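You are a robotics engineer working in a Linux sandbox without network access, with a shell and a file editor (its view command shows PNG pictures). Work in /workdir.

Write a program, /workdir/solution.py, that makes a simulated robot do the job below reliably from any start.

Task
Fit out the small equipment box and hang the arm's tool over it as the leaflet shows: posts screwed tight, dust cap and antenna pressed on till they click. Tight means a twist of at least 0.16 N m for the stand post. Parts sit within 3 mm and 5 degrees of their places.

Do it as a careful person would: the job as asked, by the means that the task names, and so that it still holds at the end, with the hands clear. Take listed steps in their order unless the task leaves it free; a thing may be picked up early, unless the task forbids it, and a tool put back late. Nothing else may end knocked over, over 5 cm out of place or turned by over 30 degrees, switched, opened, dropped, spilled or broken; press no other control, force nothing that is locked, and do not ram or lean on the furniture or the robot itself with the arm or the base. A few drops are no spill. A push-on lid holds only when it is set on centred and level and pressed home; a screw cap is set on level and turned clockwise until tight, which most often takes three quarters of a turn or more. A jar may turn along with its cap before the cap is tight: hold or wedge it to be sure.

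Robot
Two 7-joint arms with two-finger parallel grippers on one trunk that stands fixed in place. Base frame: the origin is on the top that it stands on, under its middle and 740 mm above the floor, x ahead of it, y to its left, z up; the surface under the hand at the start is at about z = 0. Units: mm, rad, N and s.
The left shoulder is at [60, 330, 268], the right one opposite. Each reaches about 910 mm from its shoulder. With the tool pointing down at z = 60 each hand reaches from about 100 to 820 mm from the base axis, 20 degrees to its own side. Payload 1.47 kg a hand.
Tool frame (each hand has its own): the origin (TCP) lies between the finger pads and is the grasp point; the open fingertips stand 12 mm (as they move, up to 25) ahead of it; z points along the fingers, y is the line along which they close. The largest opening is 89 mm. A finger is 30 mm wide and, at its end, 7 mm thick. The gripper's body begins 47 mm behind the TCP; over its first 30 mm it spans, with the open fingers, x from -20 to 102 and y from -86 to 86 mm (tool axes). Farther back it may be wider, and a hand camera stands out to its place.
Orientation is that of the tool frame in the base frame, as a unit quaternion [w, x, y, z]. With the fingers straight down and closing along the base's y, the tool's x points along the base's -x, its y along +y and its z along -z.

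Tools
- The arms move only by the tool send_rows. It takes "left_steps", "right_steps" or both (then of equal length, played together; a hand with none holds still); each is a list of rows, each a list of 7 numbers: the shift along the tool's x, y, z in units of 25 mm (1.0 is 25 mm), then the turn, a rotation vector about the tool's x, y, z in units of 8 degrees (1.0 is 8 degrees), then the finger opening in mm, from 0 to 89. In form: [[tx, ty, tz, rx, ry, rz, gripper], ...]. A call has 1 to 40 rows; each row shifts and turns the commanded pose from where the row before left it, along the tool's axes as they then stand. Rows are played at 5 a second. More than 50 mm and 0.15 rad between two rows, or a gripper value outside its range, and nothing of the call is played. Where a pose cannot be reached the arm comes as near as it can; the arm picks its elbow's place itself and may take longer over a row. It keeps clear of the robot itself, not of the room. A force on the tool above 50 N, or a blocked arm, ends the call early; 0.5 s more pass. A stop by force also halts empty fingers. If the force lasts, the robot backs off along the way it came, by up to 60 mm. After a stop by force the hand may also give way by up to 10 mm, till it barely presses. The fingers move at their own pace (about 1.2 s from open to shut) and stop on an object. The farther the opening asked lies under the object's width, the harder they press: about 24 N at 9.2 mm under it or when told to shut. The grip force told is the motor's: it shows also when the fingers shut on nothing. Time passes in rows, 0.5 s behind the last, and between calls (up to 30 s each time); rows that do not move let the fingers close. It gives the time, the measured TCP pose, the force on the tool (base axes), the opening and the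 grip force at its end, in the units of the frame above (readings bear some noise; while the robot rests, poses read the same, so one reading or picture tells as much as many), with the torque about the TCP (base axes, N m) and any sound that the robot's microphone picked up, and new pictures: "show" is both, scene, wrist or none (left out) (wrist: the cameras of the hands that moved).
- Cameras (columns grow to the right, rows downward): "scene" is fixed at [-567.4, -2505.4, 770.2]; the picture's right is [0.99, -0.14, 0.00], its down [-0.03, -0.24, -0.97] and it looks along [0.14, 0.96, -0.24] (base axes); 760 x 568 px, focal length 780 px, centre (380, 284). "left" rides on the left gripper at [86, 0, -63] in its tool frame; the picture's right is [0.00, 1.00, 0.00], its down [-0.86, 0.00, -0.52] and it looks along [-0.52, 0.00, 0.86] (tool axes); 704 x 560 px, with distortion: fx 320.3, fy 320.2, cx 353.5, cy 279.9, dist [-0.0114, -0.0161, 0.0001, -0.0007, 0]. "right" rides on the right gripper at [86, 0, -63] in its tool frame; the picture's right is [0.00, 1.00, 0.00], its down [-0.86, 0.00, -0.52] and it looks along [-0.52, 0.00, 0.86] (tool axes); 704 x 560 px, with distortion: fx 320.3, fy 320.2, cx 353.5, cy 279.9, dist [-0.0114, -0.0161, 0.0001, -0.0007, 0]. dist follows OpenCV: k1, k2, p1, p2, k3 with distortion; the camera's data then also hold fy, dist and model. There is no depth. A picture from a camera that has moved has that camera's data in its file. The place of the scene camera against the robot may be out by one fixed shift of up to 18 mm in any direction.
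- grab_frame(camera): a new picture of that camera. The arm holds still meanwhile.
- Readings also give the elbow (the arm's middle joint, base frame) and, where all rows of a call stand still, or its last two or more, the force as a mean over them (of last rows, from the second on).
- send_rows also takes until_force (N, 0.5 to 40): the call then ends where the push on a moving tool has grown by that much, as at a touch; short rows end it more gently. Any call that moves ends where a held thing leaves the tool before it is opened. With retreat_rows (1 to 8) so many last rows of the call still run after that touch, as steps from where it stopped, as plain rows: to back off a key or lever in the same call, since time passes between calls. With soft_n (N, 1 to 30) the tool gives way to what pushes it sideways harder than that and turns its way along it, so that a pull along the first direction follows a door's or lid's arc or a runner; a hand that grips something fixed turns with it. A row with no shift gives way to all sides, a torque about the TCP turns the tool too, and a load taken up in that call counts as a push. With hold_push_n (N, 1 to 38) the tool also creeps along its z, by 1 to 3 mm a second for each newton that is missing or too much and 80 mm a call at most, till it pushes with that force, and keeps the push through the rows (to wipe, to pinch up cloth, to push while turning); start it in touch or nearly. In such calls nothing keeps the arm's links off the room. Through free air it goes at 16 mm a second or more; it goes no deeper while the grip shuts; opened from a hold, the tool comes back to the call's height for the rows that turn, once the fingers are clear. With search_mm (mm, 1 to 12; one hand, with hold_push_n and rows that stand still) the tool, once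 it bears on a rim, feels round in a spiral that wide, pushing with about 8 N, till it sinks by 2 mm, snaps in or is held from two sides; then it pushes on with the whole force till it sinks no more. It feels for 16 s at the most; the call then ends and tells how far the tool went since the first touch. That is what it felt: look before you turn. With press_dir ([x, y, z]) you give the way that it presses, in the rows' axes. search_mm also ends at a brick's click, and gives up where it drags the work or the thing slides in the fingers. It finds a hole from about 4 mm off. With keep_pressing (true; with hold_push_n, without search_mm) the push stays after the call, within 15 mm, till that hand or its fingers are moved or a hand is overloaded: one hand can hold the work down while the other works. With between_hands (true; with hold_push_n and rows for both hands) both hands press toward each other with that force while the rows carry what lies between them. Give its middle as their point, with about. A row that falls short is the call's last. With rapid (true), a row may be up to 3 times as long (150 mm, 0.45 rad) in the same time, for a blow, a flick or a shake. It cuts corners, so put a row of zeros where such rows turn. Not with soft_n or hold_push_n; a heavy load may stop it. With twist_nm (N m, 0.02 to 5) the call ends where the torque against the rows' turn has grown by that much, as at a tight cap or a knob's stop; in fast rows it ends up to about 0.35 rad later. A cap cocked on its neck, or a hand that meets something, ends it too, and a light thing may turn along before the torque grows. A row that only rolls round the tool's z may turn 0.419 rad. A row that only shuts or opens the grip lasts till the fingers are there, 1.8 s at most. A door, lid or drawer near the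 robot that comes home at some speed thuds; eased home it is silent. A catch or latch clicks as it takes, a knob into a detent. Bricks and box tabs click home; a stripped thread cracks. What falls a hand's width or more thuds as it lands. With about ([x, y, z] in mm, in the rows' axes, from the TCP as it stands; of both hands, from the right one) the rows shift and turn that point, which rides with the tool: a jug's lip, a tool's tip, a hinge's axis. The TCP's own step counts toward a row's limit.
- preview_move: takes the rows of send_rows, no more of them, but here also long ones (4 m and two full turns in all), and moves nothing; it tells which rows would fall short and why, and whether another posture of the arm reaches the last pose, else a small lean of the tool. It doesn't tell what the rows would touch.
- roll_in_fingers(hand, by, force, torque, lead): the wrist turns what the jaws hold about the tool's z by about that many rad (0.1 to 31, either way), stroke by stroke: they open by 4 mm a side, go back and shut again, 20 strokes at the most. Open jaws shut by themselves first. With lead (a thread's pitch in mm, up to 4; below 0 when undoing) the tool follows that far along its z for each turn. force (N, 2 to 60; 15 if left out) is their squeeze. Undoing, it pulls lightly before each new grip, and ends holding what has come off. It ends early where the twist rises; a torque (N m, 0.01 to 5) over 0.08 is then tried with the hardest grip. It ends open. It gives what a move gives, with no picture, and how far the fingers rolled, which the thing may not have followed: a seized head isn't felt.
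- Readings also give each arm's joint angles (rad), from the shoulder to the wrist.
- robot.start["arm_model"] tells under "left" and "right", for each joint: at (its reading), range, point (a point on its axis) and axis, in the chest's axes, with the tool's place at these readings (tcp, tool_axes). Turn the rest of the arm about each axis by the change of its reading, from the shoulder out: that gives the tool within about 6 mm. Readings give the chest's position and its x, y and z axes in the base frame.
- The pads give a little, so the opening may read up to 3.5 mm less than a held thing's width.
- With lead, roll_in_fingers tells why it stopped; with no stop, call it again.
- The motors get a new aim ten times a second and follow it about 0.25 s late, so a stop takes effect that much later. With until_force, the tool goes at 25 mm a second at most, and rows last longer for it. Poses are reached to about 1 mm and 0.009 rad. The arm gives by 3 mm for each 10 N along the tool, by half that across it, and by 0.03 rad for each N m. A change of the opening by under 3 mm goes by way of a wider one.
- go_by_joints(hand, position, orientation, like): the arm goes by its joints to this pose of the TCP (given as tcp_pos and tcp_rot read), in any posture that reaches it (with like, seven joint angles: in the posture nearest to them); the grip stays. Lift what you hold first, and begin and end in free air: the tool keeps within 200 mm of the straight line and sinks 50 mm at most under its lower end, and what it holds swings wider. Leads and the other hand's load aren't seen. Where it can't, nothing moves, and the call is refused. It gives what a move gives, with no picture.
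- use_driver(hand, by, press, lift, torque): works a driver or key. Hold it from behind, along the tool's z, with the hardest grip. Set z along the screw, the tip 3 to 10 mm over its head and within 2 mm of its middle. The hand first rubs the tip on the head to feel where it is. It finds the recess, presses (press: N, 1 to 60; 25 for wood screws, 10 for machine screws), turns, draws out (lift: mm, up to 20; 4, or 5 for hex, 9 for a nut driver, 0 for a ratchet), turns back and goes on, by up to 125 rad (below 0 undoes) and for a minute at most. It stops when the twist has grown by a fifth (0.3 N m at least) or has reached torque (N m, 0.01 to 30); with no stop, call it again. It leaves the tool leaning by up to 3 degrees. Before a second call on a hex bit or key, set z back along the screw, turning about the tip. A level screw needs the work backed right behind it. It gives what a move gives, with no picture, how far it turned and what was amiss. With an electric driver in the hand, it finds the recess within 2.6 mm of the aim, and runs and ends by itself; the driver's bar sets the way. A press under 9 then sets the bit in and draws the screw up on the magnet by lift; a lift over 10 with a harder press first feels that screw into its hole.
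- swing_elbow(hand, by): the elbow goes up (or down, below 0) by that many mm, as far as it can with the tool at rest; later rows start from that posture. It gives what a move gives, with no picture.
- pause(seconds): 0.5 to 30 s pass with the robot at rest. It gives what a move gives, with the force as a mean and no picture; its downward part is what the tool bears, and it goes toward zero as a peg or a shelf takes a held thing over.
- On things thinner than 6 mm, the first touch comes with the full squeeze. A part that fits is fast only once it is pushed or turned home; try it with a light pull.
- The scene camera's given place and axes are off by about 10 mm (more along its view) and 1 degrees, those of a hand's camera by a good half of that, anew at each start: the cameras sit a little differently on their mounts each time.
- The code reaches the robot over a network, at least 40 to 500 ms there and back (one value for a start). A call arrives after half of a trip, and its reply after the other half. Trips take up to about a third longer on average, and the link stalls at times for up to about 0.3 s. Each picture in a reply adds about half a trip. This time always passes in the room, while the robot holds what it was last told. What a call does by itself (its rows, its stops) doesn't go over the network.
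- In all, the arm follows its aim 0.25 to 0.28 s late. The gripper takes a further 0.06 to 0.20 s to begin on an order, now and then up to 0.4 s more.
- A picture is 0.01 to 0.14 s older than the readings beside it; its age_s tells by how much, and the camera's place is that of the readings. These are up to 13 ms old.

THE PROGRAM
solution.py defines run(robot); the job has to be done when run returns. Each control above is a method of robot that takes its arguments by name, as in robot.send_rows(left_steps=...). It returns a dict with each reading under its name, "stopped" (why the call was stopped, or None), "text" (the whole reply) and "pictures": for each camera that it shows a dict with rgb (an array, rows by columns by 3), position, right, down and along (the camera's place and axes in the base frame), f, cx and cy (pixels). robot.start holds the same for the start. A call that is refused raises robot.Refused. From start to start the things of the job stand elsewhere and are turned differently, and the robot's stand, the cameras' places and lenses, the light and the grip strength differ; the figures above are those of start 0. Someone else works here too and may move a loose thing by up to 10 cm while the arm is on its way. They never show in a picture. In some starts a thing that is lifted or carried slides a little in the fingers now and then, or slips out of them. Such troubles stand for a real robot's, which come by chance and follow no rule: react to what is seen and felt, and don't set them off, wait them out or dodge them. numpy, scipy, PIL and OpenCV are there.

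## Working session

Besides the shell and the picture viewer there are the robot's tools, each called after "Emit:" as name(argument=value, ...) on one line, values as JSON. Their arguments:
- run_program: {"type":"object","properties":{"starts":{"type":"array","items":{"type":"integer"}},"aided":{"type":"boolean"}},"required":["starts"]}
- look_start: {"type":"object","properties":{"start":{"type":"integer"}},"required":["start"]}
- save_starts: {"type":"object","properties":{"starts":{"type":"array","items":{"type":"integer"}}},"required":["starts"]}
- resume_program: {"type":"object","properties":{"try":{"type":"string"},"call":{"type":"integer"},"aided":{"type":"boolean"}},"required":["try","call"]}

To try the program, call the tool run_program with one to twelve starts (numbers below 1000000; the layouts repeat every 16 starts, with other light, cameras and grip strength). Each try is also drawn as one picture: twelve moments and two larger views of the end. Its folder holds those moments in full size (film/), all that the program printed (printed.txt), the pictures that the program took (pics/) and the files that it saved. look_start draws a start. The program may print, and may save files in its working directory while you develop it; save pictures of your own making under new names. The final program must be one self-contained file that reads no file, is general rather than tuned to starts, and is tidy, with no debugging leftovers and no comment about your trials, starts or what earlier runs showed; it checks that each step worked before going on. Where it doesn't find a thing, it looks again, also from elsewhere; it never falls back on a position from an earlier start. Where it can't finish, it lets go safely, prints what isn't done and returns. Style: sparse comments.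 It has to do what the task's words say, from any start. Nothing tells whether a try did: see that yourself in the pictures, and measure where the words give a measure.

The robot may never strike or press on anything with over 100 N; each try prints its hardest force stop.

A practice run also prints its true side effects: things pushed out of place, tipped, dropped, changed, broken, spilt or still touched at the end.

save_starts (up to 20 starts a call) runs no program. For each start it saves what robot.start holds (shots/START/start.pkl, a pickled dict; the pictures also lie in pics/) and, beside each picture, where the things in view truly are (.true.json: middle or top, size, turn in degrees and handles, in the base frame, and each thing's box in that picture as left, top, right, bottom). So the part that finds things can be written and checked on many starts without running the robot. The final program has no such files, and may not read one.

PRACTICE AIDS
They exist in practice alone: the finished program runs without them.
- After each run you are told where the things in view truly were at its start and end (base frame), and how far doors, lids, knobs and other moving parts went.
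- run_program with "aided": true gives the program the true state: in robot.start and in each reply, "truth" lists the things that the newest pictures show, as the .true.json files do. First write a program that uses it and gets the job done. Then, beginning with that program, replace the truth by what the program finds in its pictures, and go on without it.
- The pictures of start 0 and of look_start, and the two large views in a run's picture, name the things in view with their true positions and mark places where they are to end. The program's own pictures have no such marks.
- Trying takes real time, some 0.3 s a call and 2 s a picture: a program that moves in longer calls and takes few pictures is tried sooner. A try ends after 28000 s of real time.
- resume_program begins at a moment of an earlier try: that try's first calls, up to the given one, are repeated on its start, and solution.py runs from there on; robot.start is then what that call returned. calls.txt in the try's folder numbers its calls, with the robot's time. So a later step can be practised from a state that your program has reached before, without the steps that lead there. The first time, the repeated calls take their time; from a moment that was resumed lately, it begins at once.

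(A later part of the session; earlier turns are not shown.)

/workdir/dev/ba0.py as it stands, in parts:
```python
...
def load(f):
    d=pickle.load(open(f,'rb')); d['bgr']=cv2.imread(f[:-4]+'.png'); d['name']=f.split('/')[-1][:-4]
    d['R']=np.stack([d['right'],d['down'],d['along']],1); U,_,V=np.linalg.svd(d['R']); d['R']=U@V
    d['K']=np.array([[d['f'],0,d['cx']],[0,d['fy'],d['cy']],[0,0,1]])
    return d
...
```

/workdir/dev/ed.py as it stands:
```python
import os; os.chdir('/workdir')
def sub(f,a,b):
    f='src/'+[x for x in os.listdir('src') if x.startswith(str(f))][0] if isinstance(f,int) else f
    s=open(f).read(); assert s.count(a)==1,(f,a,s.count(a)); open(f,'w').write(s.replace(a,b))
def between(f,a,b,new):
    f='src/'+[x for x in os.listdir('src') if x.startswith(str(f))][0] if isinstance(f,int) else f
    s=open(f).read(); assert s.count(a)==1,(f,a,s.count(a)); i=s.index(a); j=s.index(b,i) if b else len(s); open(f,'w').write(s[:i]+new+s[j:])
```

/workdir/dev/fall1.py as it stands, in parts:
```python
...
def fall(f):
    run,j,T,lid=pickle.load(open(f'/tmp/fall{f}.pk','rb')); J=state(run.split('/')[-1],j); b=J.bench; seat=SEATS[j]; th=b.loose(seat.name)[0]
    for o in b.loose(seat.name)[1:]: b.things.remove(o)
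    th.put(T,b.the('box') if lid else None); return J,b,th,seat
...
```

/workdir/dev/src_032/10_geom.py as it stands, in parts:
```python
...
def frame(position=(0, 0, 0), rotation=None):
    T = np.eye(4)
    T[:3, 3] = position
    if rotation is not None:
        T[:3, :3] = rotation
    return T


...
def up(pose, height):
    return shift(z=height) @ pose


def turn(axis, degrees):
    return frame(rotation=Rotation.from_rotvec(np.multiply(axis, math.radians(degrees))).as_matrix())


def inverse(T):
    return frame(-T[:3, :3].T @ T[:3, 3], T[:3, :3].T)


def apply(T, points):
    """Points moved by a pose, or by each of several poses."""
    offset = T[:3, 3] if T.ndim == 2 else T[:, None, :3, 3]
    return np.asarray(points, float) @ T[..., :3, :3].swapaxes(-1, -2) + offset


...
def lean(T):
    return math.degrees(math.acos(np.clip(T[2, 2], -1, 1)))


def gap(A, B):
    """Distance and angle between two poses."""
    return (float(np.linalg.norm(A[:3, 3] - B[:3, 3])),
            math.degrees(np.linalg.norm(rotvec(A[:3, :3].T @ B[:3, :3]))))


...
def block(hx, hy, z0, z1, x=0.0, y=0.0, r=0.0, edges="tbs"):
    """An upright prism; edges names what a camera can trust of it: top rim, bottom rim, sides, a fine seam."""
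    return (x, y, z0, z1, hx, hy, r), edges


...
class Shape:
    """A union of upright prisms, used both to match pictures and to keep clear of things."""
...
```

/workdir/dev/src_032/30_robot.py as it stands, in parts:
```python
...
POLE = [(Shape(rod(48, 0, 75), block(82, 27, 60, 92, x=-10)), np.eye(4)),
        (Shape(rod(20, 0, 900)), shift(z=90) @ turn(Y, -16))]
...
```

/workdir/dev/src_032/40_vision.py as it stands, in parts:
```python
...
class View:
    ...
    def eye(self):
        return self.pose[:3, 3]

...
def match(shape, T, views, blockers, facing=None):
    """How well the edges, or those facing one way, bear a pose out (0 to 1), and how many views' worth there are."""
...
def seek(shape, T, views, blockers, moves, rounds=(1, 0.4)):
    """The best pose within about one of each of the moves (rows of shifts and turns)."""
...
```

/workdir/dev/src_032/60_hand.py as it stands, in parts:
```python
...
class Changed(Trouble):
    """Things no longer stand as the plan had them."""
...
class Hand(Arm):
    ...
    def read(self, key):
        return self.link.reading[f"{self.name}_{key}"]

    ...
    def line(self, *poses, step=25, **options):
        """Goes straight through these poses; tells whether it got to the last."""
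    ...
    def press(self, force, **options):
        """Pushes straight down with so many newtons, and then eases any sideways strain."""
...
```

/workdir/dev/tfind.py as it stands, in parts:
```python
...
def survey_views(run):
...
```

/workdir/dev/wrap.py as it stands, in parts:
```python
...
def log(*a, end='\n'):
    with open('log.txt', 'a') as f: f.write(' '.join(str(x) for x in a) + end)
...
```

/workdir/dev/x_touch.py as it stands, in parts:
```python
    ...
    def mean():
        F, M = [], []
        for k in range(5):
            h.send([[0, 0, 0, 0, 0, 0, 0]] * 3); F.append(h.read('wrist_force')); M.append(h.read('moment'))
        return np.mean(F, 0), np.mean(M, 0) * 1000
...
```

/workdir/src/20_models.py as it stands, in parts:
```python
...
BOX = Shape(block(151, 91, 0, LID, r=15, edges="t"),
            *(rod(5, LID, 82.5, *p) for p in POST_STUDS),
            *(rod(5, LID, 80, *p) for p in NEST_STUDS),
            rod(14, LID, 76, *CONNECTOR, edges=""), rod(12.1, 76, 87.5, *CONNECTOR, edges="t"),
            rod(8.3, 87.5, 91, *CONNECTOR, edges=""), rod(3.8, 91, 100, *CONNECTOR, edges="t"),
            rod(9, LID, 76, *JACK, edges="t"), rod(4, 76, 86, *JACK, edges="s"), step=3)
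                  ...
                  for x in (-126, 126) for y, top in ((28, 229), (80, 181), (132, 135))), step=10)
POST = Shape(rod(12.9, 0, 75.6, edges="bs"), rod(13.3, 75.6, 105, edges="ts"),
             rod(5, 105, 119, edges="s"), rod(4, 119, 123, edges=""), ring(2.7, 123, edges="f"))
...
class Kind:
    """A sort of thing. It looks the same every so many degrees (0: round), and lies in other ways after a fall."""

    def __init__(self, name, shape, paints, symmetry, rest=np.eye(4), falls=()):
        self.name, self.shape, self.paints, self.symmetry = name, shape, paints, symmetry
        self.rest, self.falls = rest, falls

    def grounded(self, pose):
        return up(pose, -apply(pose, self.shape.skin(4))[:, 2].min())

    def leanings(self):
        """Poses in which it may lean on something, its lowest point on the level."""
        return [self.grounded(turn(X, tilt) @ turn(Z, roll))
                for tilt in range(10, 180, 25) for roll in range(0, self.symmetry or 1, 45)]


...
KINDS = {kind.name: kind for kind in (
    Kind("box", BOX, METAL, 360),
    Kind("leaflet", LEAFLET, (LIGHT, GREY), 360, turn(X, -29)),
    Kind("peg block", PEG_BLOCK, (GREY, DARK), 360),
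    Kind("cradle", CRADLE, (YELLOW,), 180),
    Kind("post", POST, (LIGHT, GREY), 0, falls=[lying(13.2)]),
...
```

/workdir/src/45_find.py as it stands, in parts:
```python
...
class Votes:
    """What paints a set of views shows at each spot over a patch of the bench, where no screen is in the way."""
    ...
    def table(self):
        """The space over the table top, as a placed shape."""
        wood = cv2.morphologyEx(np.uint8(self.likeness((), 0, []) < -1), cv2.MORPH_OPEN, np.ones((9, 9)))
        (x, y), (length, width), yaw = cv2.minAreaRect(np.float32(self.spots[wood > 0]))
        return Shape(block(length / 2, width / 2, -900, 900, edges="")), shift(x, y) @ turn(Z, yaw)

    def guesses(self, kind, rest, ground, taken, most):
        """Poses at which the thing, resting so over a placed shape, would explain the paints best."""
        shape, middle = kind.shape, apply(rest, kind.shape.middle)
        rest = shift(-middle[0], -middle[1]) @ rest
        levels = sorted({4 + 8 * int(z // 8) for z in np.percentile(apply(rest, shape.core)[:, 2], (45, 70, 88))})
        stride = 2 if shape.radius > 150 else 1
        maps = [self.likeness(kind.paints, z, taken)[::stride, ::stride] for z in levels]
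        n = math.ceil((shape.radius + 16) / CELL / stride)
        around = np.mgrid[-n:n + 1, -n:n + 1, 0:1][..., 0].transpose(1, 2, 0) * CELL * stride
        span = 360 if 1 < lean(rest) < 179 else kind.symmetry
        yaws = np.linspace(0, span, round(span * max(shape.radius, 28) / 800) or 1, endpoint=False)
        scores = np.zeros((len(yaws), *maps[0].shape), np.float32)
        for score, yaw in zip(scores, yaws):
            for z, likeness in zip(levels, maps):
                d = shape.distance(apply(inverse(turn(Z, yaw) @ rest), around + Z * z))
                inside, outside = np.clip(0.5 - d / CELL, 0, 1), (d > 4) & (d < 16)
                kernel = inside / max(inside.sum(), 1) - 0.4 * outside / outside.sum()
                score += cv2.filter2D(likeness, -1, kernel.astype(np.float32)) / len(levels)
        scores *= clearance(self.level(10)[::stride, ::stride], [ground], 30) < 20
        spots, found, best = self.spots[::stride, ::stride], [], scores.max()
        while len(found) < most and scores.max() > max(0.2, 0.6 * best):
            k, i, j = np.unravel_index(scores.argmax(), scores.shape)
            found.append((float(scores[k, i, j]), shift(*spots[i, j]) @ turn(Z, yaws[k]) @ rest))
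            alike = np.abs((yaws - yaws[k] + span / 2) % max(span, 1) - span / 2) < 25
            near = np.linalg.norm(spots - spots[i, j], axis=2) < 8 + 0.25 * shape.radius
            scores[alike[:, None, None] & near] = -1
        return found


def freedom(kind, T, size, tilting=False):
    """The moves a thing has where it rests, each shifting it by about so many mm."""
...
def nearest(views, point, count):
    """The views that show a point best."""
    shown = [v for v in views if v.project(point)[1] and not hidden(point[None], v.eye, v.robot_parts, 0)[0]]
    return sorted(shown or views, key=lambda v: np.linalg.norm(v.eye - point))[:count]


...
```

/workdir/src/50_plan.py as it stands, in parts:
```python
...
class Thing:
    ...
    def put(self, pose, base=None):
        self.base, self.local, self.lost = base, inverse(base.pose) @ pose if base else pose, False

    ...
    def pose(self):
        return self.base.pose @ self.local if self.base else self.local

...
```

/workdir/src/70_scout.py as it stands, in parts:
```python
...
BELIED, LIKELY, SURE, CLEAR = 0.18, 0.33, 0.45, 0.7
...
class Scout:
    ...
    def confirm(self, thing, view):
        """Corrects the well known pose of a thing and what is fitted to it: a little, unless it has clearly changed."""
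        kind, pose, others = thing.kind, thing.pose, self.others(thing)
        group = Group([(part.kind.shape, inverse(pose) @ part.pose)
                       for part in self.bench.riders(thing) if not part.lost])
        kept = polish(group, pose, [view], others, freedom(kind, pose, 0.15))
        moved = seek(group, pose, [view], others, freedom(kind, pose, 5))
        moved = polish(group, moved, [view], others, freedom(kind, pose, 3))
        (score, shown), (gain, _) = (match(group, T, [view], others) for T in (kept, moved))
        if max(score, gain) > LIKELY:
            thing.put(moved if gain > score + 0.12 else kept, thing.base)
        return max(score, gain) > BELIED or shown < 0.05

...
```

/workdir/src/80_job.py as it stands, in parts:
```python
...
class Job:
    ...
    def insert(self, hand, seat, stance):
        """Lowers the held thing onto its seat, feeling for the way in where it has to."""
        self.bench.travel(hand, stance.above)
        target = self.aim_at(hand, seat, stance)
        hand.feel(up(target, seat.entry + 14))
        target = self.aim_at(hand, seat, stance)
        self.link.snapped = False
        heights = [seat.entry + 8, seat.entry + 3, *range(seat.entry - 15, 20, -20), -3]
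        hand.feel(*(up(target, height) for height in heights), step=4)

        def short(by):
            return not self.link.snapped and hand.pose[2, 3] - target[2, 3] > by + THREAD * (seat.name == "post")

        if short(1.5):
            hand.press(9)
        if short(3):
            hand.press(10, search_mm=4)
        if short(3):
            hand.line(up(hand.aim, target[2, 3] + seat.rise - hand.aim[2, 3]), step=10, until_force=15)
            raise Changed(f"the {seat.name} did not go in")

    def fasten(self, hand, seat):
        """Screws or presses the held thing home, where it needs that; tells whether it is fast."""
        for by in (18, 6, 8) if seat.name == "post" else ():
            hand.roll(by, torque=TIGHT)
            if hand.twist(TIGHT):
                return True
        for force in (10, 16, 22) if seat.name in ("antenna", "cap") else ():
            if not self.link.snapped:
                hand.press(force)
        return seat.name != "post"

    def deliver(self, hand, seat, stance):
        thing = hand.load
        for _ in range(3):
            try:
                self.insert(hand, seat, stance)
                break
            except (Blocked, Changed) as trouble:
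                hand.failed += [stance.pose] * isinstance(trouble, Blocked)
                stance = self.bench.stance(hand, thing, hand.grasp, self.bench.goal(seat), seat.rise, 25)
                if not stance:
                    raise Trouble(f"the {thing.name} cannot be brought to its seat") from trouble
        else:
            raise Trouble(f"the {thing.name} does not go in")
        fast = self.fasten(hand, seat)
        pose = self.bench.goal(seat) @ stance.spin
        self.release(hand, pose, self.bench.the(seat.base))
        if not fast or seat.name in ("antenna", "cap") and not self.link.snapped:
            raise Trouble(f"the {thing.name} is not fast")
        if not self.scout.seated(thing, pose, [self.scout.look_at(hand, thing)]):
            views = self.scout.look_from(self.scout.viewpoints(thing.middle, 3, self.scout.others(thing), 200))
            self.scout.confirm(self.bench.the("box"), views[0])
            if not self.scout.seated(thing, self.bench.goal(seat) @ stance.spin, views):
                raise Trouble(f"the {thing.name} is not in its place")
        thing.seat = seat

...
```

```bash
cd /workdir && export OMP_NUM_THREADS=1 OPENBLAS_NUM_THREADS=1; cat > /tmp/e.py <<'E'
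exec(open('/workdir/dev/ed.py').read())
sub(20,'''POST = Shape(''','''LEAFLET_BULK = Shape(block(210, 1, 0, 304, y=1), block(207, 70, 3, 130, y=72))
POST = Shape(''')
sub(20,'''    """A sort of thing. It looks the same every so many degrees (0: round), and lies in other ways after a fall."""

    def __init__(self, name, shape, paints, symmetry, rest=np.eye(4), falls=()):
        self.name, self.shape, self.paints, self.symmetry = name, shape, paints, symmetry
        self.rest, self.falls = rest, falls
''','''    """A sort of thing. It looks the same every so many degrees (0: round), and lies in other ways after a fall.

    Its bulk is the space that it seems to fill, seen from above.
    """

    def __init__(self, name, shape, paints, symmetry, rest=np.eye(4), falls=(), bulk=None):
        self.name, self.shape, self.paints, self.symmetry = name, shape, paints, symmetry
        self.rest, self.falls, self.bulk = rest, falls, bulk or shape
''')
sub(20,"360, turn(X, -29)),","360, turn(X, -29), bulk=LEAFLET_BULK),")
sub(45,"shape, middle = kind.shape, apply(rest, kind.shape.middle)","shape, middle = kind.bulk, apply(rest, kind.bulk.middle)")
E
python3 /tmp/e.py; for f in runs/0{27,28,30,32,33}*/log.txt; do awk '/STEP 0/{exit} /locate.*(LOST|TRUE!)/{print FILENAME, substr($0,1,110)}' $f; done
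cat > /tmp/a.py <<'E'
import sys; A=sys.argv[1:]; sys.argv=sys.argv[:1]
exec(open('/workdir/dev/tfind.py').read())
for run in sorted(glob.glob('/workdir/runs/'+A[0])):
    if run.endswith('65'): continue
    V,_=survey_views(run); S=pickle.load(open(run+'/stateS.pk','rb')); P={n:p for n,p,b in S['things']}
    votes=Votes(V); tab=votes.table(); out=[]
    for n,others in (('box',POLE),('leaflet',POLE+[(BOX,P['box'])])):
        kind=KINDS[n]; G=votes.guesses(kind,kind.rest,tab,others,10); hits=[]
        for i,(vote,T) in enumerate(G):
            g=gap(T@frame(kind.shape.middle),P[n]@frame(kind.shape.middle))
            if g[0]<100 and g[1]<30:
                T=seek(kind.shape,T,nearest(V,apply(T,kind.shape.middle),7),others,freedom(kind,T,6+kind.shape.radius/15),(1,))
                hits.append(f'{i}:{g[0]:.0f}/{g[1]:.0f}>{gap(T,P[n])[0]:.0f}/{gap(T,P[n])[1]:.1f}')
        out.append(n[0]+' '+' '.join(hits))
    print(run[-2:],*out,end=' | ',flush=True)
E
python3 /tmp/a.py '033*' > /tmp/o1 & python3 /tmp/a.py '032*' > /tmp/o2; wait; cat /tmp/o1; echo; cat /tmp/o2
```

```text
runs/030_start65/log.txt ! locate box [0.08] LOST   3s
runs/030_start65/log.txt ! locate leaflet [0.3] LOST   3s
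runs/030_start65/log.txt ! locate peg block [0.13] LOST   2s
runs/030_start65/log.txt ! locate post [0.25] LOST   2s
runs/030_start65/log.txt ! locate post [0.25] LOST   2s
runs/030_start65/log.txt ! locate antenna [0.33] LOST   2s
runs/030_start65/log.txt ! locate tool [0.09] LOST   9s
runs/030_start65/log.txt ! locate round nest [0.0] LOST   2s
runs/030_start65/log.txt ! locate oblong nest [0.0] LOST   5s
runs/030_start65/log.txt ! locate pin [0.21] LOST   2s
runs/030_start65/log.txt ! locate pin [0.21] LOST   2s
runs/030_start65/log.txt ! locate box [0.07] LOST   3s
runs/030_start65/log.txt ! locate leaflet [0.09] LOST   3s
runs/030_start65/log.txt ! locate peg block [0.04] LOST   2s
runs/030_start65/log.txt ! locate post [0.14] LOST   2s
runs/030_start65/log.txt ! locate post [0.14] LOST   2s
runs/030_start65/log.txt ! locate tool [0.12] LOST   9s
runs/030_start65/log.txt ! locate round nest [0.0] LOST   2s
runs/030_start65/log.txt ! locate oblong nest [0.06] LOST   4s
runs/030_start65/log.txt ! locate box [0.08] LOST   3s
runs/030_start65/log.txt ! locate peg block [0.13] LOST   2s
runs/030_start65/log.txt ! locate post [0.23] LOST   3s
runs/030_start65/log.txt ! locate post [0.23] LOST   2s
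runs/030_start65/log.txt ! locate tool [0.06] LOST   9s
runs/030_start65/log.txt ! locate round nest [0.0] LOST   2s
runs/030_start65/log.txt ! locate oblong nest [0.05] LOST   6s
80 b 1:2/2>0/0.1 7:57/7>48/0.0 9:55/7>54/0.1 l 1:23/1>1/0.4 | 81 b 1:10/2>0/0.1 5:46/2>32/0.0 9:66/7>43/0.2 l 1:25/4>1/0.4 9:54/22>51/15.8 | 82 b 1:5/2>1/0.1 3:52/2>58/0.1 9:39/24>25/19.9 l 1:27/2>2/0.5 | 83 b 1:6/2>0/0.1 3:50/7>45/0.1 9:27/24>23/23.0 l 1:20/0>1/0.2 | 84 b 1:10/2>1/0.3 7:19/29>18/23.9 9:11/24>17/18.3 l 1:24/1>0/0.0 | 86 b 1:4/2>0/0.0 7:55/2>45/0.0 9:18/24>17/17.1 l 1:24/2>1/0.0 | 87 b 1:5/2>1/0.2 7:51/7>35/0.3 l 1:26/2>1/0.2 | 88 b 1:6/2>1/0.1 3:50/2>29/0.1 l 1:23/3>2/0.4 | 89 b 1:1/2>0/0.0 7:55/7>61/0.1 9:1/24>13/16.4 l 1:26/2>1/0.1 | 91 b 1:10/2>0/0.1 3:49/2>45/0.3 l 1:20/2>1/0.2 | 93 b 1:7/1>0/0.2 9:26/25>33/20.5 l 1:37/2>1/0.4 | 94 b 1:10/2>0/0.3 5:51/7>33/0.1 l 1:34/6>2/1.0 8:43/21>35/14.8 | 
37 b 1:10/2>0/0.0 5:50/7>49/0.1 9:51/20>30/12.1 l 1:23/2>1/0.1 | 42 b 1:2/2>0/0.1 3:62/2>41/0.1 7:58/7>43/0.2 l 1:20/1>0/0.2 | 45 b 1:7/1>0/0.3 9:26/25>33/20.4 l 1:37/2>1/0.4 | 66 b 1:4/2>1/0.2 5:53/7>36/0.0 9:50/24>40/19.0 l 1:26/2>1/0.3 | 68 b 1:2/2>0/0.1 7:19/29>19/27.0 9:10/24>18/18.1 l 1:25/1>0/0.1 | 71 b 1:2/2>0/0.2 7:58/7>41/0.2 l 1:25/2>1/0.1 | 72 b 1:7/2>0/0.1 3:49/2>43/0.1 l 1:23/0>2/0.1 | 74 b 1:3/2>0/0.0 3:53/7>33/0.1 9:59/7>61/0.0 l 1:23/0>1/0.2 | 75 b 1:9/2>0/0.1 3:49/2>45/0.5 l 1:21/2>1/0.4 | 77 b 1:7/1>0/0.0 9:16/25>19/25.1 l 1:37/2>2/0.3 | 79 b 1:4/2>0/0.2 5:53/7>41/0.0 l 2:28/2>0/0.4 | 
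```

```bash
cd /workdir && export OMP_NUM_THREADS=1 OPENBLAS_NUM_THREADS=1; cat > /tmp/a.py <<'E'
import sys; A=sys.argv[1:]; sys.argv=sys.argv[:1]
exec(open('/workdir/dev/tfind.py').read())
kind=KINDS['leaflet']
for a in A:
    run=glob.glob('/workdir/runs/'+a)[0]
    V,_=survey_views(run); S=pickle.load(open(run+'/stateS.pk','rb')); P={n:p for n,p,b in S['things']}
    votes=Votes(V); tab=votes.table(); out=[]; others=POLE+[(BOX,P['box'])]
    for hy,top in ((70,130),(85,160),(100,190),(115,220)):
        kind.bulk=Shape(block(210,1,0,304,y=1),block(207,hy,3,top,y=hy+2))
        G=votes.guesses(kind,kind.rest,tab,others,10); i=np.argmin([sum(gap(T,P['leaflet'])) for _,T in G]); T=G[i][1]
        d=(inverse(P['leaflet']@turn(X,29))@T)[:2,3]; out.append(f'{i}:({d[0]:.0f},{d[1]:.0f})/{gap(T,P["leaflet"])[1]:.0f}')
    print(a[-2:],*out,flush=True)
E
python3 /tmp/a.py 033*80 033*93 033*94 033*86 033*91 > /tmp/o1 & python3 /tmp/a.py 032*79 033*88 033*81 033*89 033*84 > /tmp/o2; wait; cat /tmp/o1 /tmp/o2
```

```text
80 1:(3,-23)/1 1:(-8,-27)/4 1:(-6,-49)/2 1:(-7,-38)/3
93 1:(1,-36)/2 1:(13,-38)/3 0:(-4,-51)/3 1:(-4,-53)/3
94 1:(-10,-33)/6 1:(0,-38)/1 1:(4,-60)/0 1:(11,-64)/5
86 1:(-20,-19)/2 1:(-17,-24)/1 1:(11,-38)/1 1:(25,-27)/0
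91 1:(3,-20)/2 1:(6,-25)/3 1:(2,-30)/2 1:(8,-27)/4
79 2:(-10,-27)/2 1:(-6,-25)/1 1:(-3,-46)/1 1:(-5,-35)/0
88 1:(7,-22)/3 1:(4,-36)/4 1:(8,-41)/6 1:(6,-38)/5
81 1:(12,-25)/4 1:(16,-30)/6 1:(12,-35)/2 1:(10,-33)/7
89 1:(-1,-25)/2 1:(-3,-30)/2 1:(0,-36)/1 1:(-2,-41)/1
84 1:(-7,-23)/1 1:(-4,-28)/1 1:(1,-57)/2 1:(-2,-38)/2
```

```bash
cd /workdir && export OMP_NUM_THREADS=1 OPENBLAS_NUM_THREADS=1; sed -i 's/for hy,top in .*/for f,hy,top in ((0,55,110),(12,60,115),(22,60,115),(22,50,100)):/; s/kind.bulk=Shape.*/kind.bulk=Shape(block(210,1+f\/2,0,304,y=1-f\/2),block(207,hy,3,top,y=hy+2))/' /tmp/a.py; python3 /tmp/a.py 033*80 033*93 033*94 033*86 033*91 > /tmp/o1 & python3 /tmp/a.py 032*79 033*88 033*81 033*89 033*84 > /tmp/o2; wait; cat /tmp/o1 /tmp/o2
```

```text
80 1:(-1,-26)/1 1:(-1,-16)/3 0:(2,-12)/1 0:(-6,-11)/3
93 1:(-3,-34)/4 3:(-8,-22)/6 1:(1,-18)/2 0:(5,-4)/3
94 1:(-5,-36)/4 1:(-4,-19)/4 0:(2,-7)/3 0:(0,-7)/2
86 1:(-17,-22)/1 1:(-7,-5)/0 0:(10,-1)/1 0:(-7,-0)/0
91 1:(-0,-23)/0 1:(1,-6)/1 0:(2,-2)/2 0:(7,-1)/4
79 5:(-6,-22)/1 1:(-5,-13)/0 0:(-3,-9)/1 1:(-13,-16)/0
88 1:(4,-25)/1 1:(-2,-9)/1 0:(7,-12)/3 0:(-1,-3)/1
81 1:(10,-28)/3 1:(3,-11)/1 0:(5,-7)/1 0:(4,-6)/1
89 1:(3,-28)/1 1:(-17,-11)/1 0:(0,-15)/1 0:(-1,-14)/1
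84 1:(-2,-25)/2 1:(-2,-17)/2 0:(-1,-12)/2 0:(-2,-12)/2
```

```bash
cd /workdir && python3 - <<'E'
exec(open('/workdir/dev/ed.py').read())
sub(20,"LEAFLET_BULK = Shape(block(210, 1, 0, 304, y=1), block(207, 70, 3, 130, y=72))","LEAFLET_BULK = Shape(block(210, 12, 0, 304, y=-10), block(207, 50, 3, 100, y=52))")
E
for r in runs/033*; do grep -E "^! |SHOVE" $r/log.txt | grep -vE "slipped out|heard: thud|lies differently|confirm (box|tool|bridge) True.* true\(|refit .* true\(|locate.* true\(|inhand2? .* true\(" | grep -vE "^! locate pin.*LOST" | sed "s/^/${r: -2} /" | cut -c1-150; done | grep -v "^93.*\(SKIP\|GIVE\)" | head -70
```

```text
80 ! #379 send r t806 (396.3 -155.5 212.1) F(-3.6 0.4 8.3) w16.0 {'hold_push_n': 10, 'search_mm': 4} the right tool went since the first touch: [1.1, 
80 ! #386 go_by_joints right REFUSED it found no way ther (422.7 -200.4 515.8) (-0.4 -0.6 0.1 2.7 2.1 1.8 -1.7) from (-0.3 -0.3 -0.2 2.2 1.4 2 -2)
81 ! #292 go_by_joints right REFUSED it found no way ther (209.8 -241.9 345.1) (-1.5 -1.4 0 2.8 0.8 2.5 -2.1) from (-0.5 -0.3 0 1.9 0 1.6 -1.6)
81 ! #293 go_by_joints right REFUSED it found no way ther (209.8 -241.9 345.1) (-1.5 -1.4 0 2.8 0.8 2.5 -2.1) from (-0.9 -0.9 0 2.3 0.4 2 -1.8)
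81 ! #294 go_by_joints right REFUSED it found no way ther (209.8 -241.9 345.1) (-1.5 -1.4 0 2.8 0.8 2.5 -2.1) from (-1.2 -1.1 0 2.5 0.6 2.2 -1.9)
81 ! #300 go_by_joints right REFUSED it found no way ther (164.6 -320 377.8) (-1.7 -1 0 2.5 0.5 2.5 -2.5) from (-0.5 -0.3 0 1.9 0 1.6 -1.6)
81 ! #301 go_by_joints right REFUSED it found no way ther (164.6 -320 377.8) (-1.7 -1 0 2.5 0.5 2.5 -2.5) from (-1 -0.7 -0.1 2.2 0.2 2 -2)
81 ! #302 go_by_joints right REFUSED it found no way ther (164.6 -320 377.8) (-1.7 -1 0 2.5 0.5 2.5 -2.5) from (-1.3 -0.8 -0.1 2.4 0.4 2.3 -2.2)
81 ! #430 send r t921 (397.7 -155.4 213.5) F(1 0.7 9.1) w16.3 {'hold_push_n': 10, 'search_mm': 4} the right tool went since the first touch: [1.8, -1.
82 ! TROUBLE Changed the tool or its seat has shifted
83 ! #227 send r t580 (435.5 -243.1 145.9) F(-1.7 -3.9 1) w10.2 {'hold_push_n': 10, 'search_mm': 4} the right tool went since the first touch: [0.9, -
83 ! #373 send r t871 (397.6 -152.6 211.3) F(1.3 1 6.8) w15.7 {'hold_push_n': 10, 'search_mm': 4} the right tool went since the first touch: [0.3, -0.
84 ! TROUBLE Changed the post or its seat has shifted
84 ! #154 send r t434 (310.1 35.2 101.2) F(2.5 5.7 -0.4) w44.8 {'hold_push_n': 10, 'search_mm': 4} the right tool went since the first touch: [0.5, 0.
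84 ! #401 go_b l t853 (405.3 343.1 236.1) F(0.1 0.4 -1) w0.1  stopped (left hand): the held thing left the tool; the commanded pose is now the measure
86 ! #146 go_b l t356 (389.6 520.1 399.9) F(0.5 -0.1 0.7) w88.8  stopped (right hand): the held thing left the tool; the commanded pose is now the mea
86 ! TROUBLE Blocked the left arm was stopped on its way
86 ! TROUBLE Changed the oblong nest has shifted
86 ! TROUBLE Changed the oblong nest or its seat has shifted
86 ! TROUBLE Changed the tool or its seat has shifted
88 ! #158 send r t432 (313.6 -78.5 106.7) F(-0.1 -1.4 0.4) w76.7 {'hold_push_n': 10, 'search_mm': 4} the right tool went since the first touch: [-0.3,
88 ! locate peg block [0.12, 0.27] LOST   1s
88 + SHOVE pin None
88 ! TROUBLE Hopeless the pin could not be fitted
88 ! SKIP pin the pin could not be fitted
88 ! TROUBLE Hopeless skipped some
89 ! 082r confirm box True by (-0.1 -2 0) TRUE!(-0.2 2.8 0) y-90
89 ! #359 send r t786 (391.7 -125.9 214.6) F(0.1 -0.1 2.2) w15.4 {'hold_push_n': 10, 'search_mm': 4} the right tool went since the first touch: [-1.3,
91 ! 048l confirm peg block True by (1.6 -1.2 0)/(0 0 -0.4) true(-1.6 -0.4 0.5) y-87
91 ! #370 go_b r t814 (218.7 -214.4 535.2) F(-0.6 0.2 0) w33.9  q (0.1 -0.6 0 1.7 -2.7 -1.7 -0.9) (-0.2 -1 0 2 0.6 1.9 2.1)
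91 ! swing right False  (-0.5 -0.3 0 1.9 0 1.6 -1.6) -> (-0.2 -1 0 2 0.6 1.9 2.1) got (0.1 -0.6 0 1.7 -2.7 -1.7 -0.9)
93 ! #331 send r t767 (301.6 332.3 94.2) F(0.1 0.5 -0.3) w67.8  right hand out of reach, approached as far as the arm can: row 2 (row 2: the arm is st
93 ! #334 send r t771 (297.9 330.5 114.6) F(-0.6 -0.7 0.5) w0.0  right hand out of reach, approached as far as the arm can: row 2 (row 2: the arm is s
93 ! locate pin [0.0, 0.53, 0.08, 0.08, 0.52, -0.06, -0.06] (569 -173.1 8) y-110 l90  TRUE!(0.5 -0.7 3) tilt89 10s
93 + SHOVE pin right (611.7 -178.4 28.8) y25 l160 by (-135.5 -64.4 0)
93 ! TROUBLE Hopeless the pin is nowhere to be seen
93 ! TROUBLE Hopeless skipped some
94 ! #193 send l t505 (309.6 106.6 102.4) F(-1.9 -1 0.6) w49.2 {'hold_push_n': 10, 'search_mm': 4} the left tool went since the first touch: [-0.3, 0.
94 ! #329 send r t740 (394.2 10.2 228.4) F(0.4 -0.1 -3.6) w43.9 {'hold_push_n': 10, 'search_mm': 4} the right tool went since the first touch: [-2.4, 
94 ! TROUBLE Changed the tool did not go in
94 ! #348 send r t794 (395.3 9.4 231.5) F(0.2 1.6 -4.2) w43.9 {'hold_push_n': 10, 'search_mm': 4} the right tool went since the first touch: [-0.8, -1
94 ! TROUBLE Changed the tool did not go in
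94 ! #474 send r t1012 (396.6 -53.5 213.1) F(0.3 0.1 0.2) w16.2 {'hold_push_n': 10, 'search_mm': 4} the right tool went since the first touch: [-1.6, 
```

```bash
cd /workdir && for x in "033_start80 379" "033_start81 430" "033_start83 373" "033_start89 359" "033_start94 474" "032_start66 342" "032_start68 276"; do set -- $x; echo == $x; grep -B13 -A0 "#$2 send" runs/$1/log.txt | grep -E "confirm|inhand|TOUCH|search" | sed 's/{.hold_push_n.: 10, .search_mm.: 4} the .* tool went since the first touch//' | cut -c1-120 | tail -6; done
```

```text
== 033_start80 379
. 082r confirm tool True by (0 0 0) true(0.8 -0.3 -0.7) y-90
- 085r inhand 0.59 (was 0.59) (0 0 0)/0.0 true(0 -0.5 0.7)
. 085r confirm box True by (0 0 0) true(0.5 -0.4 0) y-90
. 085r confirm tool True by (0.7 0.2 0) true(0.1 -0.6 -0.7) y-90
- #377 send r t787 (395.5 -153.2 233.7) F(0.4 0.3 0.2) w16.0  TOUCH
! #379 send r t806 (396.3 -155.5 212.1) F(-3.6 0.4 8.3) w16.0 : [1.1, -2.1, -1.7]
== 033_start81 430
. 099r confirm tool True by (0 0 0) true(1.1 -0.8 -0.7) y-90
- 100r inhand 0.56 (was 0.53) (0.1 0 0.1)/0.0 true(0.2 -0.1 0)
. 100r confirm box True by (0 0 0) true(1 -1.2 0) y-90
. 100r confirm tool True by (0 0 0) true(1.1 -0.8 -0.7) y-90
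- #428 send r t902 (395.8 -152.6 234.1) F(0 -0.8 1.3) w16.3  TOUCH
! #430 send r t921 (397.7 -155.4 213.5) F(1 0.7 9.1) w16.3 : [1.8, -1.9, -0.8]
== 033_start83 373
. 093r confirm tool True by (0 0 0) true(-0.8 -1 -0.7) y-89
- 094r inhand 0.56 (was 0.54) (0.1 0 0.1)/-0.0 true(-0.1 0.2 0.4)
. 094r confirm box True by (0 0 0) true(0.2 -1.2 0) y-90
. 094r confirm tool True by (0 0 0) true(-0.8 -1 -0.7) y-89
- #371 send r t851 (397.7 -152.1 232.6) F(-0.2 -1.7 -0.9) w16.1  TOUCH
! #373 send r t871 (397.6 -152.6 211.3) F(1.3 1 6.8) w15.7 : [0.3, -0.3, -2.0]
== 033_start89 359
. 082r confirm tool True by (0 0 0) TRUE!(-0.7 2.2 -0.7) y-90
- 083r inhand 0.64 (was 0.65) (0 0 0)/-0.0 true(0.6 -0.4 -0.3)
. 083r confirm box True by (0 0 0) TRUE!(-0.1 2.8 0) y-90
. 083r confirm tool True by (0 0 0) TRUE!(-0.6 2.2 -0.7) y-90
- #357 send r t780 (393.4 -128.4 235) F(0.8 0.5 1.6) w15.4  TOUCH
! #359 send r t786 (391.7 -125.9 214.6) F(0.1 -0.1 2.2) w15.4 : [-1.3, 2.6, -20.3] stopped in row 4 (right hand): it san
== 033_start94 474
. 102r confirm tool True by (0.1 0.4 0) true(0 -1.4 -0.7) y90
- 103r inhand 0.61 (was 0.56) (0.1 0 0.2)/-0.0 true(0.2 0 0.2)
. 103r confirm box True by (0 0.1 0) true(-0.3 -0.2 0) y-90
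. 103r confirm tool True by (0 0 0) true(0 -1.5 -0.7) y90
- #472 send r t1006 (398 -52.1 233.7) F(1.1 0.1 0.8) w16.2  TOUCH
! #474 send r t1012 (396.6 -53.5 213.1) F(0.3 0.1 0.2) w16.2 : [-1.6, -1.6, -20.4] stopped in row 4 (right hand): it san
== 032_start66 342
. 078l confirm tool True by (0 0 0) true(-0.4 1 -0.7) y90
- 081l inhand 0.73 (was 0.72) (0 0 0)/0.0 true(0.5 -0.2 -0.2)
. 081l confirm box True by (0 0 0) true(0.1 1 0) y-90
. 081l confirm tool True by (0 0 0) true(-0.4 1 -0.7) y90
- #339 send l t726 (406.9 119.3 232.8) F(-0.7 2.2 0.2) w16.0  TOUCH
! #342 send l t747 (406 123.2 211.9) F(-4.5 1.1 9.3) w16.0 : [-0.6, 2.9, -0.7]
== 032_start68 276
. 065r confirm tool True by (0 0 0) true(-0.2 -0.9 -0.7) y-90
- 066r inhand 0.58 (was 0.58) (0 0 0)/-0.0 true(-0.2 -0.2 0.8)
. 066r confirm box True by (0 0 0) true(0.6 -1.6 0) y-90
. 066r confirm tool True by (0 0 0) true(-0.2 -0.9 -0.7) y-90
- #274 send r t602 (396.1 45.8 234.5) F(0.6 -0.7 -0.1) w15.8  TOUCH
! #276 send r t621 (398.4 44.3 212.9) F(-4 7.5 7.3) w15.8 : [2.6, -1.0, -1.1]
```

```bash
cd /workdir && awk '/STEP 7/{p=1} /STEP 8/{p=0} p' runs/033_start94/log.txt | grep -vE "go_b" | cut -c1-135 | tail -52 | head -42
```

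```text
. #319 send r t723 (396.4 10.1 331.3) F(0.7 0.7 -5.1) w43.9 
- 075r inhand 0.70 (was 0.70) (0 0 0)/-0.0 true(-0.4 0.2 0.1) y90
. 075r confirm box True by (0 0 0) true(-0.2 0.5 0) y-90
. 075r confirm bridge True by (0 0 0) true(-0.4 0.4 -0.8) y90
. #321 send r t726 (396.9 10.6 325.7) F(0.1 -0.8 -4.5) w43.9 
. #322 send r t727 (396.5 10.3 319.6) F(0.2 -0.5 -4.4) w43.9 
. #323 send r t728 (395.5 10.9 302) F(0.2 -1 -4.7) w43.9 
. #324 send r t730 (396.6 12.1 281.4) F(-0.1 0.3 -4.4) w43.9 
. #325 send r t732 (397 9.7 261.9) F(-1.9 0.5 -4.6) w43.9 
- #326 send r t733 (396.2 10.4 259.8) F(-0.3 0.6 -4.8) w43.9  TOUCH
- #327 send r t734 (396.6 11.4 258.7) F(-4 0.3 3.3) w43.9 {'hold_push_n': 9}
. #328 send r t735 (396.5 11.4 258.6) F(-2.2 0.2 4) w43.9 
! #329 send r t740 (394.2 10.2 228.4) F(0.4 -0.1 -3.6) w43.9 {'hold_push_n': 10, 'search_mm': 4} the right tool went since the first to
. #330 send r t746 (394.5 10 361.4) F(0.4 0.2 -4.4) w43.9 
! TROUBLE Changed the tool did not go in
- aside tool 077l from (136 235.9 26.3) shown 0.69 1s
! 076r inhand2 0.59 (was 0.11) (-1.9 -0.2 6.1)/-1.5 true(-0.7 0.3 -0.4) y92 tilt2
. 076r confirm box True by (0 0 0) true(-0.2 0.5 0) y-90
. 076r confirm bridge True by (0 0 0) true(-0.4 -0.6 -0.8) y90
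. #337 send r t762 (396.7 9.8 336.2) F(0.3 0 -6) w43.9 
- 079r inhand 0.64 (was 0.62) (0 0.1 0)/-0.0 true(-0.5 0.7 0.3) y90 tilt1
. 079r confirm box True by (0 0 0) true(-0.2 0.5 0) y-90
. 079r confirm bridge True by (0 0 0) true(-0.4 -0.5 -0.8) y90
. #339 send r t764 (395.8 10.3 330.8) F(-1.2 -0.5 -5.6) w43.9 
. #340 send r t766 (396.9 10.6 325.7) F(0.3 -0.4 -5.7) w43.9 
. #341 send r t767 (397 11.2 309.3) F(0.4 0.1 -5.5) w43.9 
. #342 send r t769 (397.5 11.7 288.2) F(0.8 0.2 -5.9) w43.9 
. #343 send r t771 (397 10.7 267.7) F(0.1 0.1 -4.7) w43.9 
- #344 send r t774 (396.5 10.5 232.6) F(-0.4 -0.5 -4.5) w43.9  TOUCH
- #345 send r t775 (396.6 10.7 232.1) F(-2.8 -3.7 4.1) w43.9 {'hold_push_n': 9}
. #346 send r t776 (396.2 10.6 232) F(-3 -3.1 4.1) w43.9 
. #347 send r t777 (396.1 10.6 232) F(-0.9 -2 4) w43.9 
! #348 send r t794 (395.3 9.4 231.5) F(0.2 1.6 -4.2) w43.9 {'hold_push_n': 10, 'search_mm': 4} the right tool went since the first touc
. #349 send r t800 (396 9.5 369.8) F(0 0.3 -5.4) w43.9 
! TROUBLE Changed the tool did not go in
- aside tool 081l from (46.7 268.3 26.5) shown 0.83 1s
! 080r inhand2 0.63 (was 0.13) (0.1 0.2 3.7)/0.1 true(-0.3 0.5 -0.5) y91
. 080r confirm box True by (0 0 0) true(-0.1 0.5 0) y-90
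. 080r confirm bridge True by (-0.3 -1 0) true(-0.1 0.5 -0.8) y90
. #356 send r t815 (395.1 9.7 341.5) F(-0.3 0.5 -4.3) w43.9 
- 083r inhand 0.75 (was 0.75) (0 0 0)/0.0 true(-0.2 0.9 -0.3) y90
. 083r confirm box True by (0 0 0) true(-0.2 0.5 0) y-90
```

```bash
cd /workdir && cat > /tmp/a.py <<'E'
import re,glob,pickle,numpy as np
R=[]
for run in glob.glob('runs/03[23]*'):
    if run.endswith(('65','45','77','93')): continue
    for l in open(run+'/log.txt'):
        m=re.match(r'. (\d+[lr]) confirm box True by \((\S+) (\S+) \S+\)\S* (?:true|TRUE!)\((\S+) (\S+)',l)
        if m:
            try: d=pickle.load(open(f'{run}/v{m[1]}.pk','rb'))
            except Exception: continue
            by=np.array([float(m[2]),float(m[3])]); e=np.array([float(m[4]),float(m[5])])
            R.append((-d['told'][2,2],np.linalg.norm(e+by),np.linalg.norm(e)))
R=np.array(R)
for a,b in ((0,.4),(.4,.6),(.6,.8),(.8,.9),(.9,1.01)):
    s=R[(R[:,0]>a)&(R[:,0]<=b)]
    if len(s): print(a,b,len(s),'after rms %.2f p95 %.2f max %.1f'%(np.sqrt((s[:,2]**2).mean()),np.percentile(s[:,2],95),s[:,2].max()))
E
python3 /tmp/a.py
```

```text
0 0.4 2 after rms 1.25 p95 1.25 max 1.3
0.4 0.6 99 after rms 1.25 p95 2.42 max 3.3
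0.6 0.8 98 after rms 0.97 p95 1.57 max 2.6
0.8 0.9 234 after rms 0.76 p95 1.15 max 2.1
0.9 1.01 24 after rms 1.01 p95 1.72 max 2.6
```

```bash
cd /workdir && grep -B5 -A9 "#331 send" runs/033_start93/log.txt | cut -c1-230; sed -n 50,130p src/30_robot.py
```

```text
. #327 send r t758 (298.5 332.7 39.4) F(-0.3 -0.1 -0.6) w65.6 
. #328 send r t760 (297.7 334.5 25.9) F(0.2 -1.7 0.8) w65.6 
. #329 send r t762 (297.5 334.9 25.1) F(0.1 -0.3 1.4) w56.0 
. #330 send r t766 (299 333 83.4) F(0.1 0.5 -2.9) w56.0 
+ INJECT bridge at (299 333 83.4)
! #331 send r t767 (301.6 332.3 94.2) F(0.1 0.5 -0.3) w67.8  right hand out of reach, approached as far as the arm can: row 2 (row 2: the arm is stretched; short by 4.0 mm and 0.052 rad)
. #332 send r t769 (299 332.7 93.9) F(0.4 1.9 -0.1) w0.0 
. #333 send r t770 (299 332.7 94) F(0.7 0.9 0.7) w0.0 
! TROUBLE Trouble the bridge slipped out of the fingers
! #334 send r t771 (297.9 330.5 114.6) F(-0.6 -0.7 0.5) w0.0  right hand out of reach, approached as far as the arm can: row 2 (row 2: the arm is stretched; short by 20.0 mm and 0.0 rad)
. #335 go_b r t774 (609 -98.8 355.2) F(-0.4 0.3 0.3) w0.0 
. #336 go_b r t777 (391 -519.1 480.1) F(0.3 0.4 0.5) w0.0 
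. #337 go_b r t779 (390.3 -520.2 400.2) F(0.6 -1.5 -0.5) w0.0 
. #338 go_b l t782 (334 237.6 276.7) F(0.3 0.6 -0.6) w34.2 
. #340 go_b l t783 (364.2 309.5 277.2) F(-0.7 0.7 0.4) w34.2 
        chest = frame(start["chest position"], np.transpose(start["chest axes"]))
        self.name, self.at = name, np.array(model["at"])
        self.low, self.high = np.transpose(model["range"])
        self.points, self.axes = apply(chest, model["point"]), unit(model["axis"] @ chest[:3, :3].T)
        self.tcp = chest @ frame(model["tcp"], np.transpose(model["tool_axes"]))
        self.foot = Shape(rod(63, 0, 12), rod(48, 0, 300)), shift(*self.points[0, :2])

    def forward(self, q):
        """The TCP's poses, and each joint's point and axis."""
        turns = Rotation.from_rotvec(((q - self.at)[..., None] * self.axes).reshape(-1, 3))
        turns = turns.as_matrix().reshape(-1, 7, 3, 3)
        moved, points, axes = np.tile(np.eye(4), (len(q), 1, 1)), [], []
        for i in range(7):
            points.append(moved[:, :3, :3] @ self.points[i] + moved[:, :3, 3])
            axes.append(moved[:, :3, :3] @ self.axes[i])
            moved[:, :3, :3] = moved[:, :3, :3] @ turns[:, i]
            moved[:, :3, 3] = points[i] - moved[:, :3, :3] @ self.points[i]
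        return moved @ self.tcp, np.stack(points, 1), np.stack(axes, 1)

    def solve(self, targets, q):
        """Postures near q that reach the targets with the third joint held, and their strain."""
        q = np.array(np.broadcast_to(q, (len(targets), 7)), float)
        misses = np.ones(len(q))
        for _ in range(25):
            busy = misses > 1e-4
            if not busy.any():
                break
            poses, points, axes = self.forward(q[busy])
            twist = targets[busy, :3, :3] @ poses[:, :3, :3].swapaxes(1, 2)
            sine = (twist - twist.swapaxes(1, 2))[:, (2, 0, 1), (1, 2, 0)] / 2
            angle = np.arctan2(np.linalg.norm(sine, axis=1), (np.trace(twist, axis1=1, axis2=2) - 1) / 2)
            error = np.c_[(targets[busy, :3, 3] - poses[:, :3, 3]) / 300, unit(sine) * angle[:, None]]
            misses[busy] = np.abs(error).max(1)
            slopes = np.concatenate([np.cross(axes, poses[:, None, :3, 3] - points) / 300, axes], 2)
            slopes[:, 2] = 0
            step = slopes @ np.linalg.solve(slopes.swapaxes(1, 2) @ slopes + 1e-3 * np.eye(6), error[..., None])
            q[busy] += step[..., 0] / np.maximum(1, np.abs(step).max(1) / 0.5)
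        q[:, ::2] = (q[:, ::2] + math.pi) % (2 * math.pi) - math.pi
        slack = np.minimum(q - self.low, self.high - q)
        strain = (0.3 * np.abs(q[:, 4]) + 0.1 * np.abs(q[:, 6]) + np.abs(q[:, 2]) + (q[:, 3] - 2.1) ** 2
                  + 5 * np.maximum(0.5 - slack, 0).sum(1) + 5 * np.maximum(0.4 - np.abs(q[:, 5]), 0)
                  + 3 * (q[:, 5] < 0))
        reached = (misses < 2e-3) & (slack.min(1) > 0.1) & (q[:, 3] > 0.6)
        return q, np.where(reached, strain, np.inf)

    def postures(self, targets):
        """Several postures for each target, with their strain."""
        targets = np.repeat(targets, len(self.SEEDS), 0)
        wrist = targets[:, :3, 3] - 247 * targets[:, :3, 2] - self.points[0]
        q = np.tile([0, 0.2, 0, 2, 0, 0, 0], (len(targets), 1))
        q[:, [2, 4, 5]] = np.resize(self.SEEDS, (len(q), 3))
        q[:, 0] = np.arctan2(wrist[:, 1], wrist[:, 0]) * self.axes[0, 2] - q[:, 2]
        poses, _, axes = self.forward(q)
        x, wanted = poses[:, :3, 0], targets[:, :3, 0]
        q[:, 6] = np.arctan2((np.cross(x, wanted) * axes[:, 6]).sum(1), (x * wanted).sum(1))
        q, strain = self.solve(targets, q)
        return q.reshape(-1, len(self.SEEDS), 7), strain.reshape(-1, len(self.SEEDS))

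    def balls(self, q):
        """Middles of the balls that make up the links, from the shoulder out."""
        _, points, axes = self.forward(q)
        shoulder, top, elbow, wrist, flange = (points[:, i] for i in (1, 2, 3, 4, 6))
        crook = wrist - axes[:, 4] * ((wrist - elbow) * axes[:, 4]).sum(1, keepdims=True)
        knuckle = flange - axes[:, 6] * ((flange - wrist) * axes[:, 6]).sum(1, keepdims=True)
        return np.stack([*(shoulder + s * axes[:, 1] for s in (-50, 50)),
                         *(shoulder + s * (top - shoulder) for s in (0.3, 0.55, 0.8)),
                         *(elbow + s * axes[:, 3] for s in (-40, 40)),
                         *(crook + s * (wrist - crook) for s in (0.1, 0.28, 0.46, 0.64, 0.82)),
                         *(wrist + s * axes[:, 5] for s in (-35, 35)), knuckle, (knuckle + flange) / 2], 1)

    @lru_cache(8)
    def body(self, joints):
        """The arm and its open hand as placed shapes."""
        q = np.array([joints])
        balls, pose = self.balls(q)[0], self.forward(q)[0][0]
        links = Shape(*(rod(r, z - 0.8 * r, z + 0.8 * r, x, y, "") for (x, y, z), r in zip(balls, self.GIRTHS)))
        return [self.foot, (links, np.eye(4)), (gripper(89), pose), (FITTINGS, pose)]
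```

```bash
cd /workdir && export OMP_NUM_THREADS=1 OPENBLAS_NUM_THREADS=1; cat > /tmp/e.py <<'E'
exec(open('/workdir/dev/ed.py').read())
between(80,"        if short(1.5):","    def fasten(",'''        for _ in range(3):
            if short(1.5):
                hand.press(9)
            caught = hand.pose[2, 3]
            if short(3):
                hand.press(10, search_mm=4)
            if not short(3):
                return
            if hand.pose[2, 3] > caught - 2:
                break
        hand.line(up(hand.aim, target[2, 3] + seat.rise - hand.aim[2, 3]), step=10, until_force=15)
        raise Changed(f"the {seat.name} did not go in")

''')
sub(70,'''        """Corrects the well known pose of a thing and what is fitted to it: a little, unless it has clearly changed."""''',
'''        """Checks the pose of a thing and what is fitted to it; only a look from above may correct it by a little."""''')
sub(70,'''        if max(score, gain) > LIKELY:
            thing.put(moved if gain > score + 0.12 else kept, thing.base)
''','''        if gain > max(score + 0.12, LIKELY):
            thing.put(moved, thing.base)
        elif score > LIKELY and lean(view.pose) > 138:
            thing.put(kept, thing.base)
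''')
E
python3 /tmp/e.py; grep -h "^! .* refit" runs/0{23,27,28,30,32,33}*/log.txt | awk '{n=$4; if($5=="nest")n=n"_nest"; if (match($0,/by \(([-0-9.]+) ([-0-9.]+)/,a) && a[1]*a[1]+a[2]*a[2]>400) print n}' 2>/dev/null | sort | uniq -c; grep -h "may have been moved" runs/0*/log.txt | sort | uniq -c; python3 - <<'E'
import re,glob,collections
c=collections.Counter()
for f in glob.glob('/workdir/runs/0[23]*/log.txt'):
    for l in open(f):
        m=re.search(r'refit (.*?) [0-9.]+ by \((\S+) (\S+)',l)
        if m and float(m[2])**2+float(m[3])**2>400: c[m[1]]+=1
print(c)
E
ls dev/x_*; sed -n 95,175p dev/wrap.py
```

```text
      1 bridge
      1 cap
      4 oblong_nest
      5 pin
      1 post
      4 round_nest
      1 ! TROUBLE Changed the antenna may have been moved
      8 ! TROUBLE Changed the junk post may have been moved
      1 ! TROUBLE Changed the junk round nest may have been moved
      1 ! TROUBLE Changed the leaflet may have been moved
      1 ! TROUBLE Changed the pin may have been moved
Counter({'pin': 5, 'round nest': 4, 'oblong nest': 4, 'cap': 1, 'post': 1, 'bridge': 1})
dev/x_drop.py
dev/x_flip.py
dev/x_hand.py
dev/x_load.py
dev/x_touch.py
dev/x_twist.py
def _(old, self):
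    if os.path.exists(RESUME):
        S = pickle.load(open(RESUME, 'rb'))
        for h, (fix, wood, *pl) in zip(self.hands, S['cams']): h.camera.fix, h.camera.wood = fix, wood; h.opening = h.width; h.camera.places = pl[0] if pl else [MOUNT[:3, 3]] * 7
        T = self.bench.things = [Thing(KINDS[n]) for n, p, b in S['things']]
        for t, (n, p, b) in zip(T, S['things']): t.put(p)
        for t, (n, p, b) in zip(T, S['things']):
            if b is not None: t.put(p, T[b])
        row, P = S.get('table') or ((0, 0, -900, 900, 300, 400, 0), shift(350)); self.bench.table = Shape((row, '')), P
        for i, j in S['done']: T[i].seat = SEATS[j]
        return
    old(self); save('S')
@patch(Job, 'free_pins')
def _(old, self):
    if not RESUME or RESUME.endswith('S.pk'): old(self)
def save(j):
    J = JOB[0]; T = J.bench.things
    pickle.dump(dict(call=J.link.robot.n, table=(J.bench.table[0].rows[0], J.bench.table[1]), cams=[(h.camera.fix, h.camera.wood, h.camera.places) for h in J.hands], things=dump_things(T), done=[(i, SEATS.index(t.seat)) for i, t in enumerate(T) if t.seat]), open(f'state{j}.pk', 'wb'))
    log('.', f'STEP {j} after call #{J.link.robot.n}')
@patch(Job, 'fit')
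def _(old, self, seat):
    save(SEATS.index(seat)); return old(self, seat)
for _cls in (Trouble, Hopeless):
    def _tinit(self, *a): log('! TROUBLE', type(self).__name__, *a); Exception.__init__(self, *a)
    _cls.__init__ = _tinit
@patch(Job, '__init__')
def _(old, self, robot):
    JOB[:] = [self]; old(self, robot)
@patch(Job, 'finish')
def _(old, self):
    save('E'); old(self); log('+ OPEN', [s.name for s in self.bench.open_seats()])
JOB, RESUME, OFFSET = [], '', 0
_run = run
def run(robot):
    global OFFSET
    t = time.time()
    if RESUME: OFFSET = pickle.load(open(RESUME, 'rb')).get('call', 0)
    if 'arm_model' not in robot.start: robot.start['arm_model'] = pickle.load(open(os.path.dirname(RESUME) + '/start.pk', 'rb'))['arm_model']
    pickle.dump({k: v for k, v in robot.start.items() if k != 'pictures'}, open('start.pk', 'wb'))
    spy = Spy(robot)
    try: _run(spy)
    except BaseException: log('! CRASH', ' | '.join(traceback.format_exc().split('\n')[-8:])); print(traceback.format_exc()[-300:])
    log(f'+ END sim {spy.clock:.0f}s real {time.time()-t:.0f}s cpu {time.process_time():.0f}s calls {spy.n} pics {spy.pics}')
def watchdog(seconds=2700):
    import signal, threading
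    def late():
        log('! WATCHDOG'); os._exit(3)
    t = threading.Timer(seconds, late); t.daemon = True; t.start()
_wrapped = run
def run(robot):
    watchdog(); _wrapped(robot)
```

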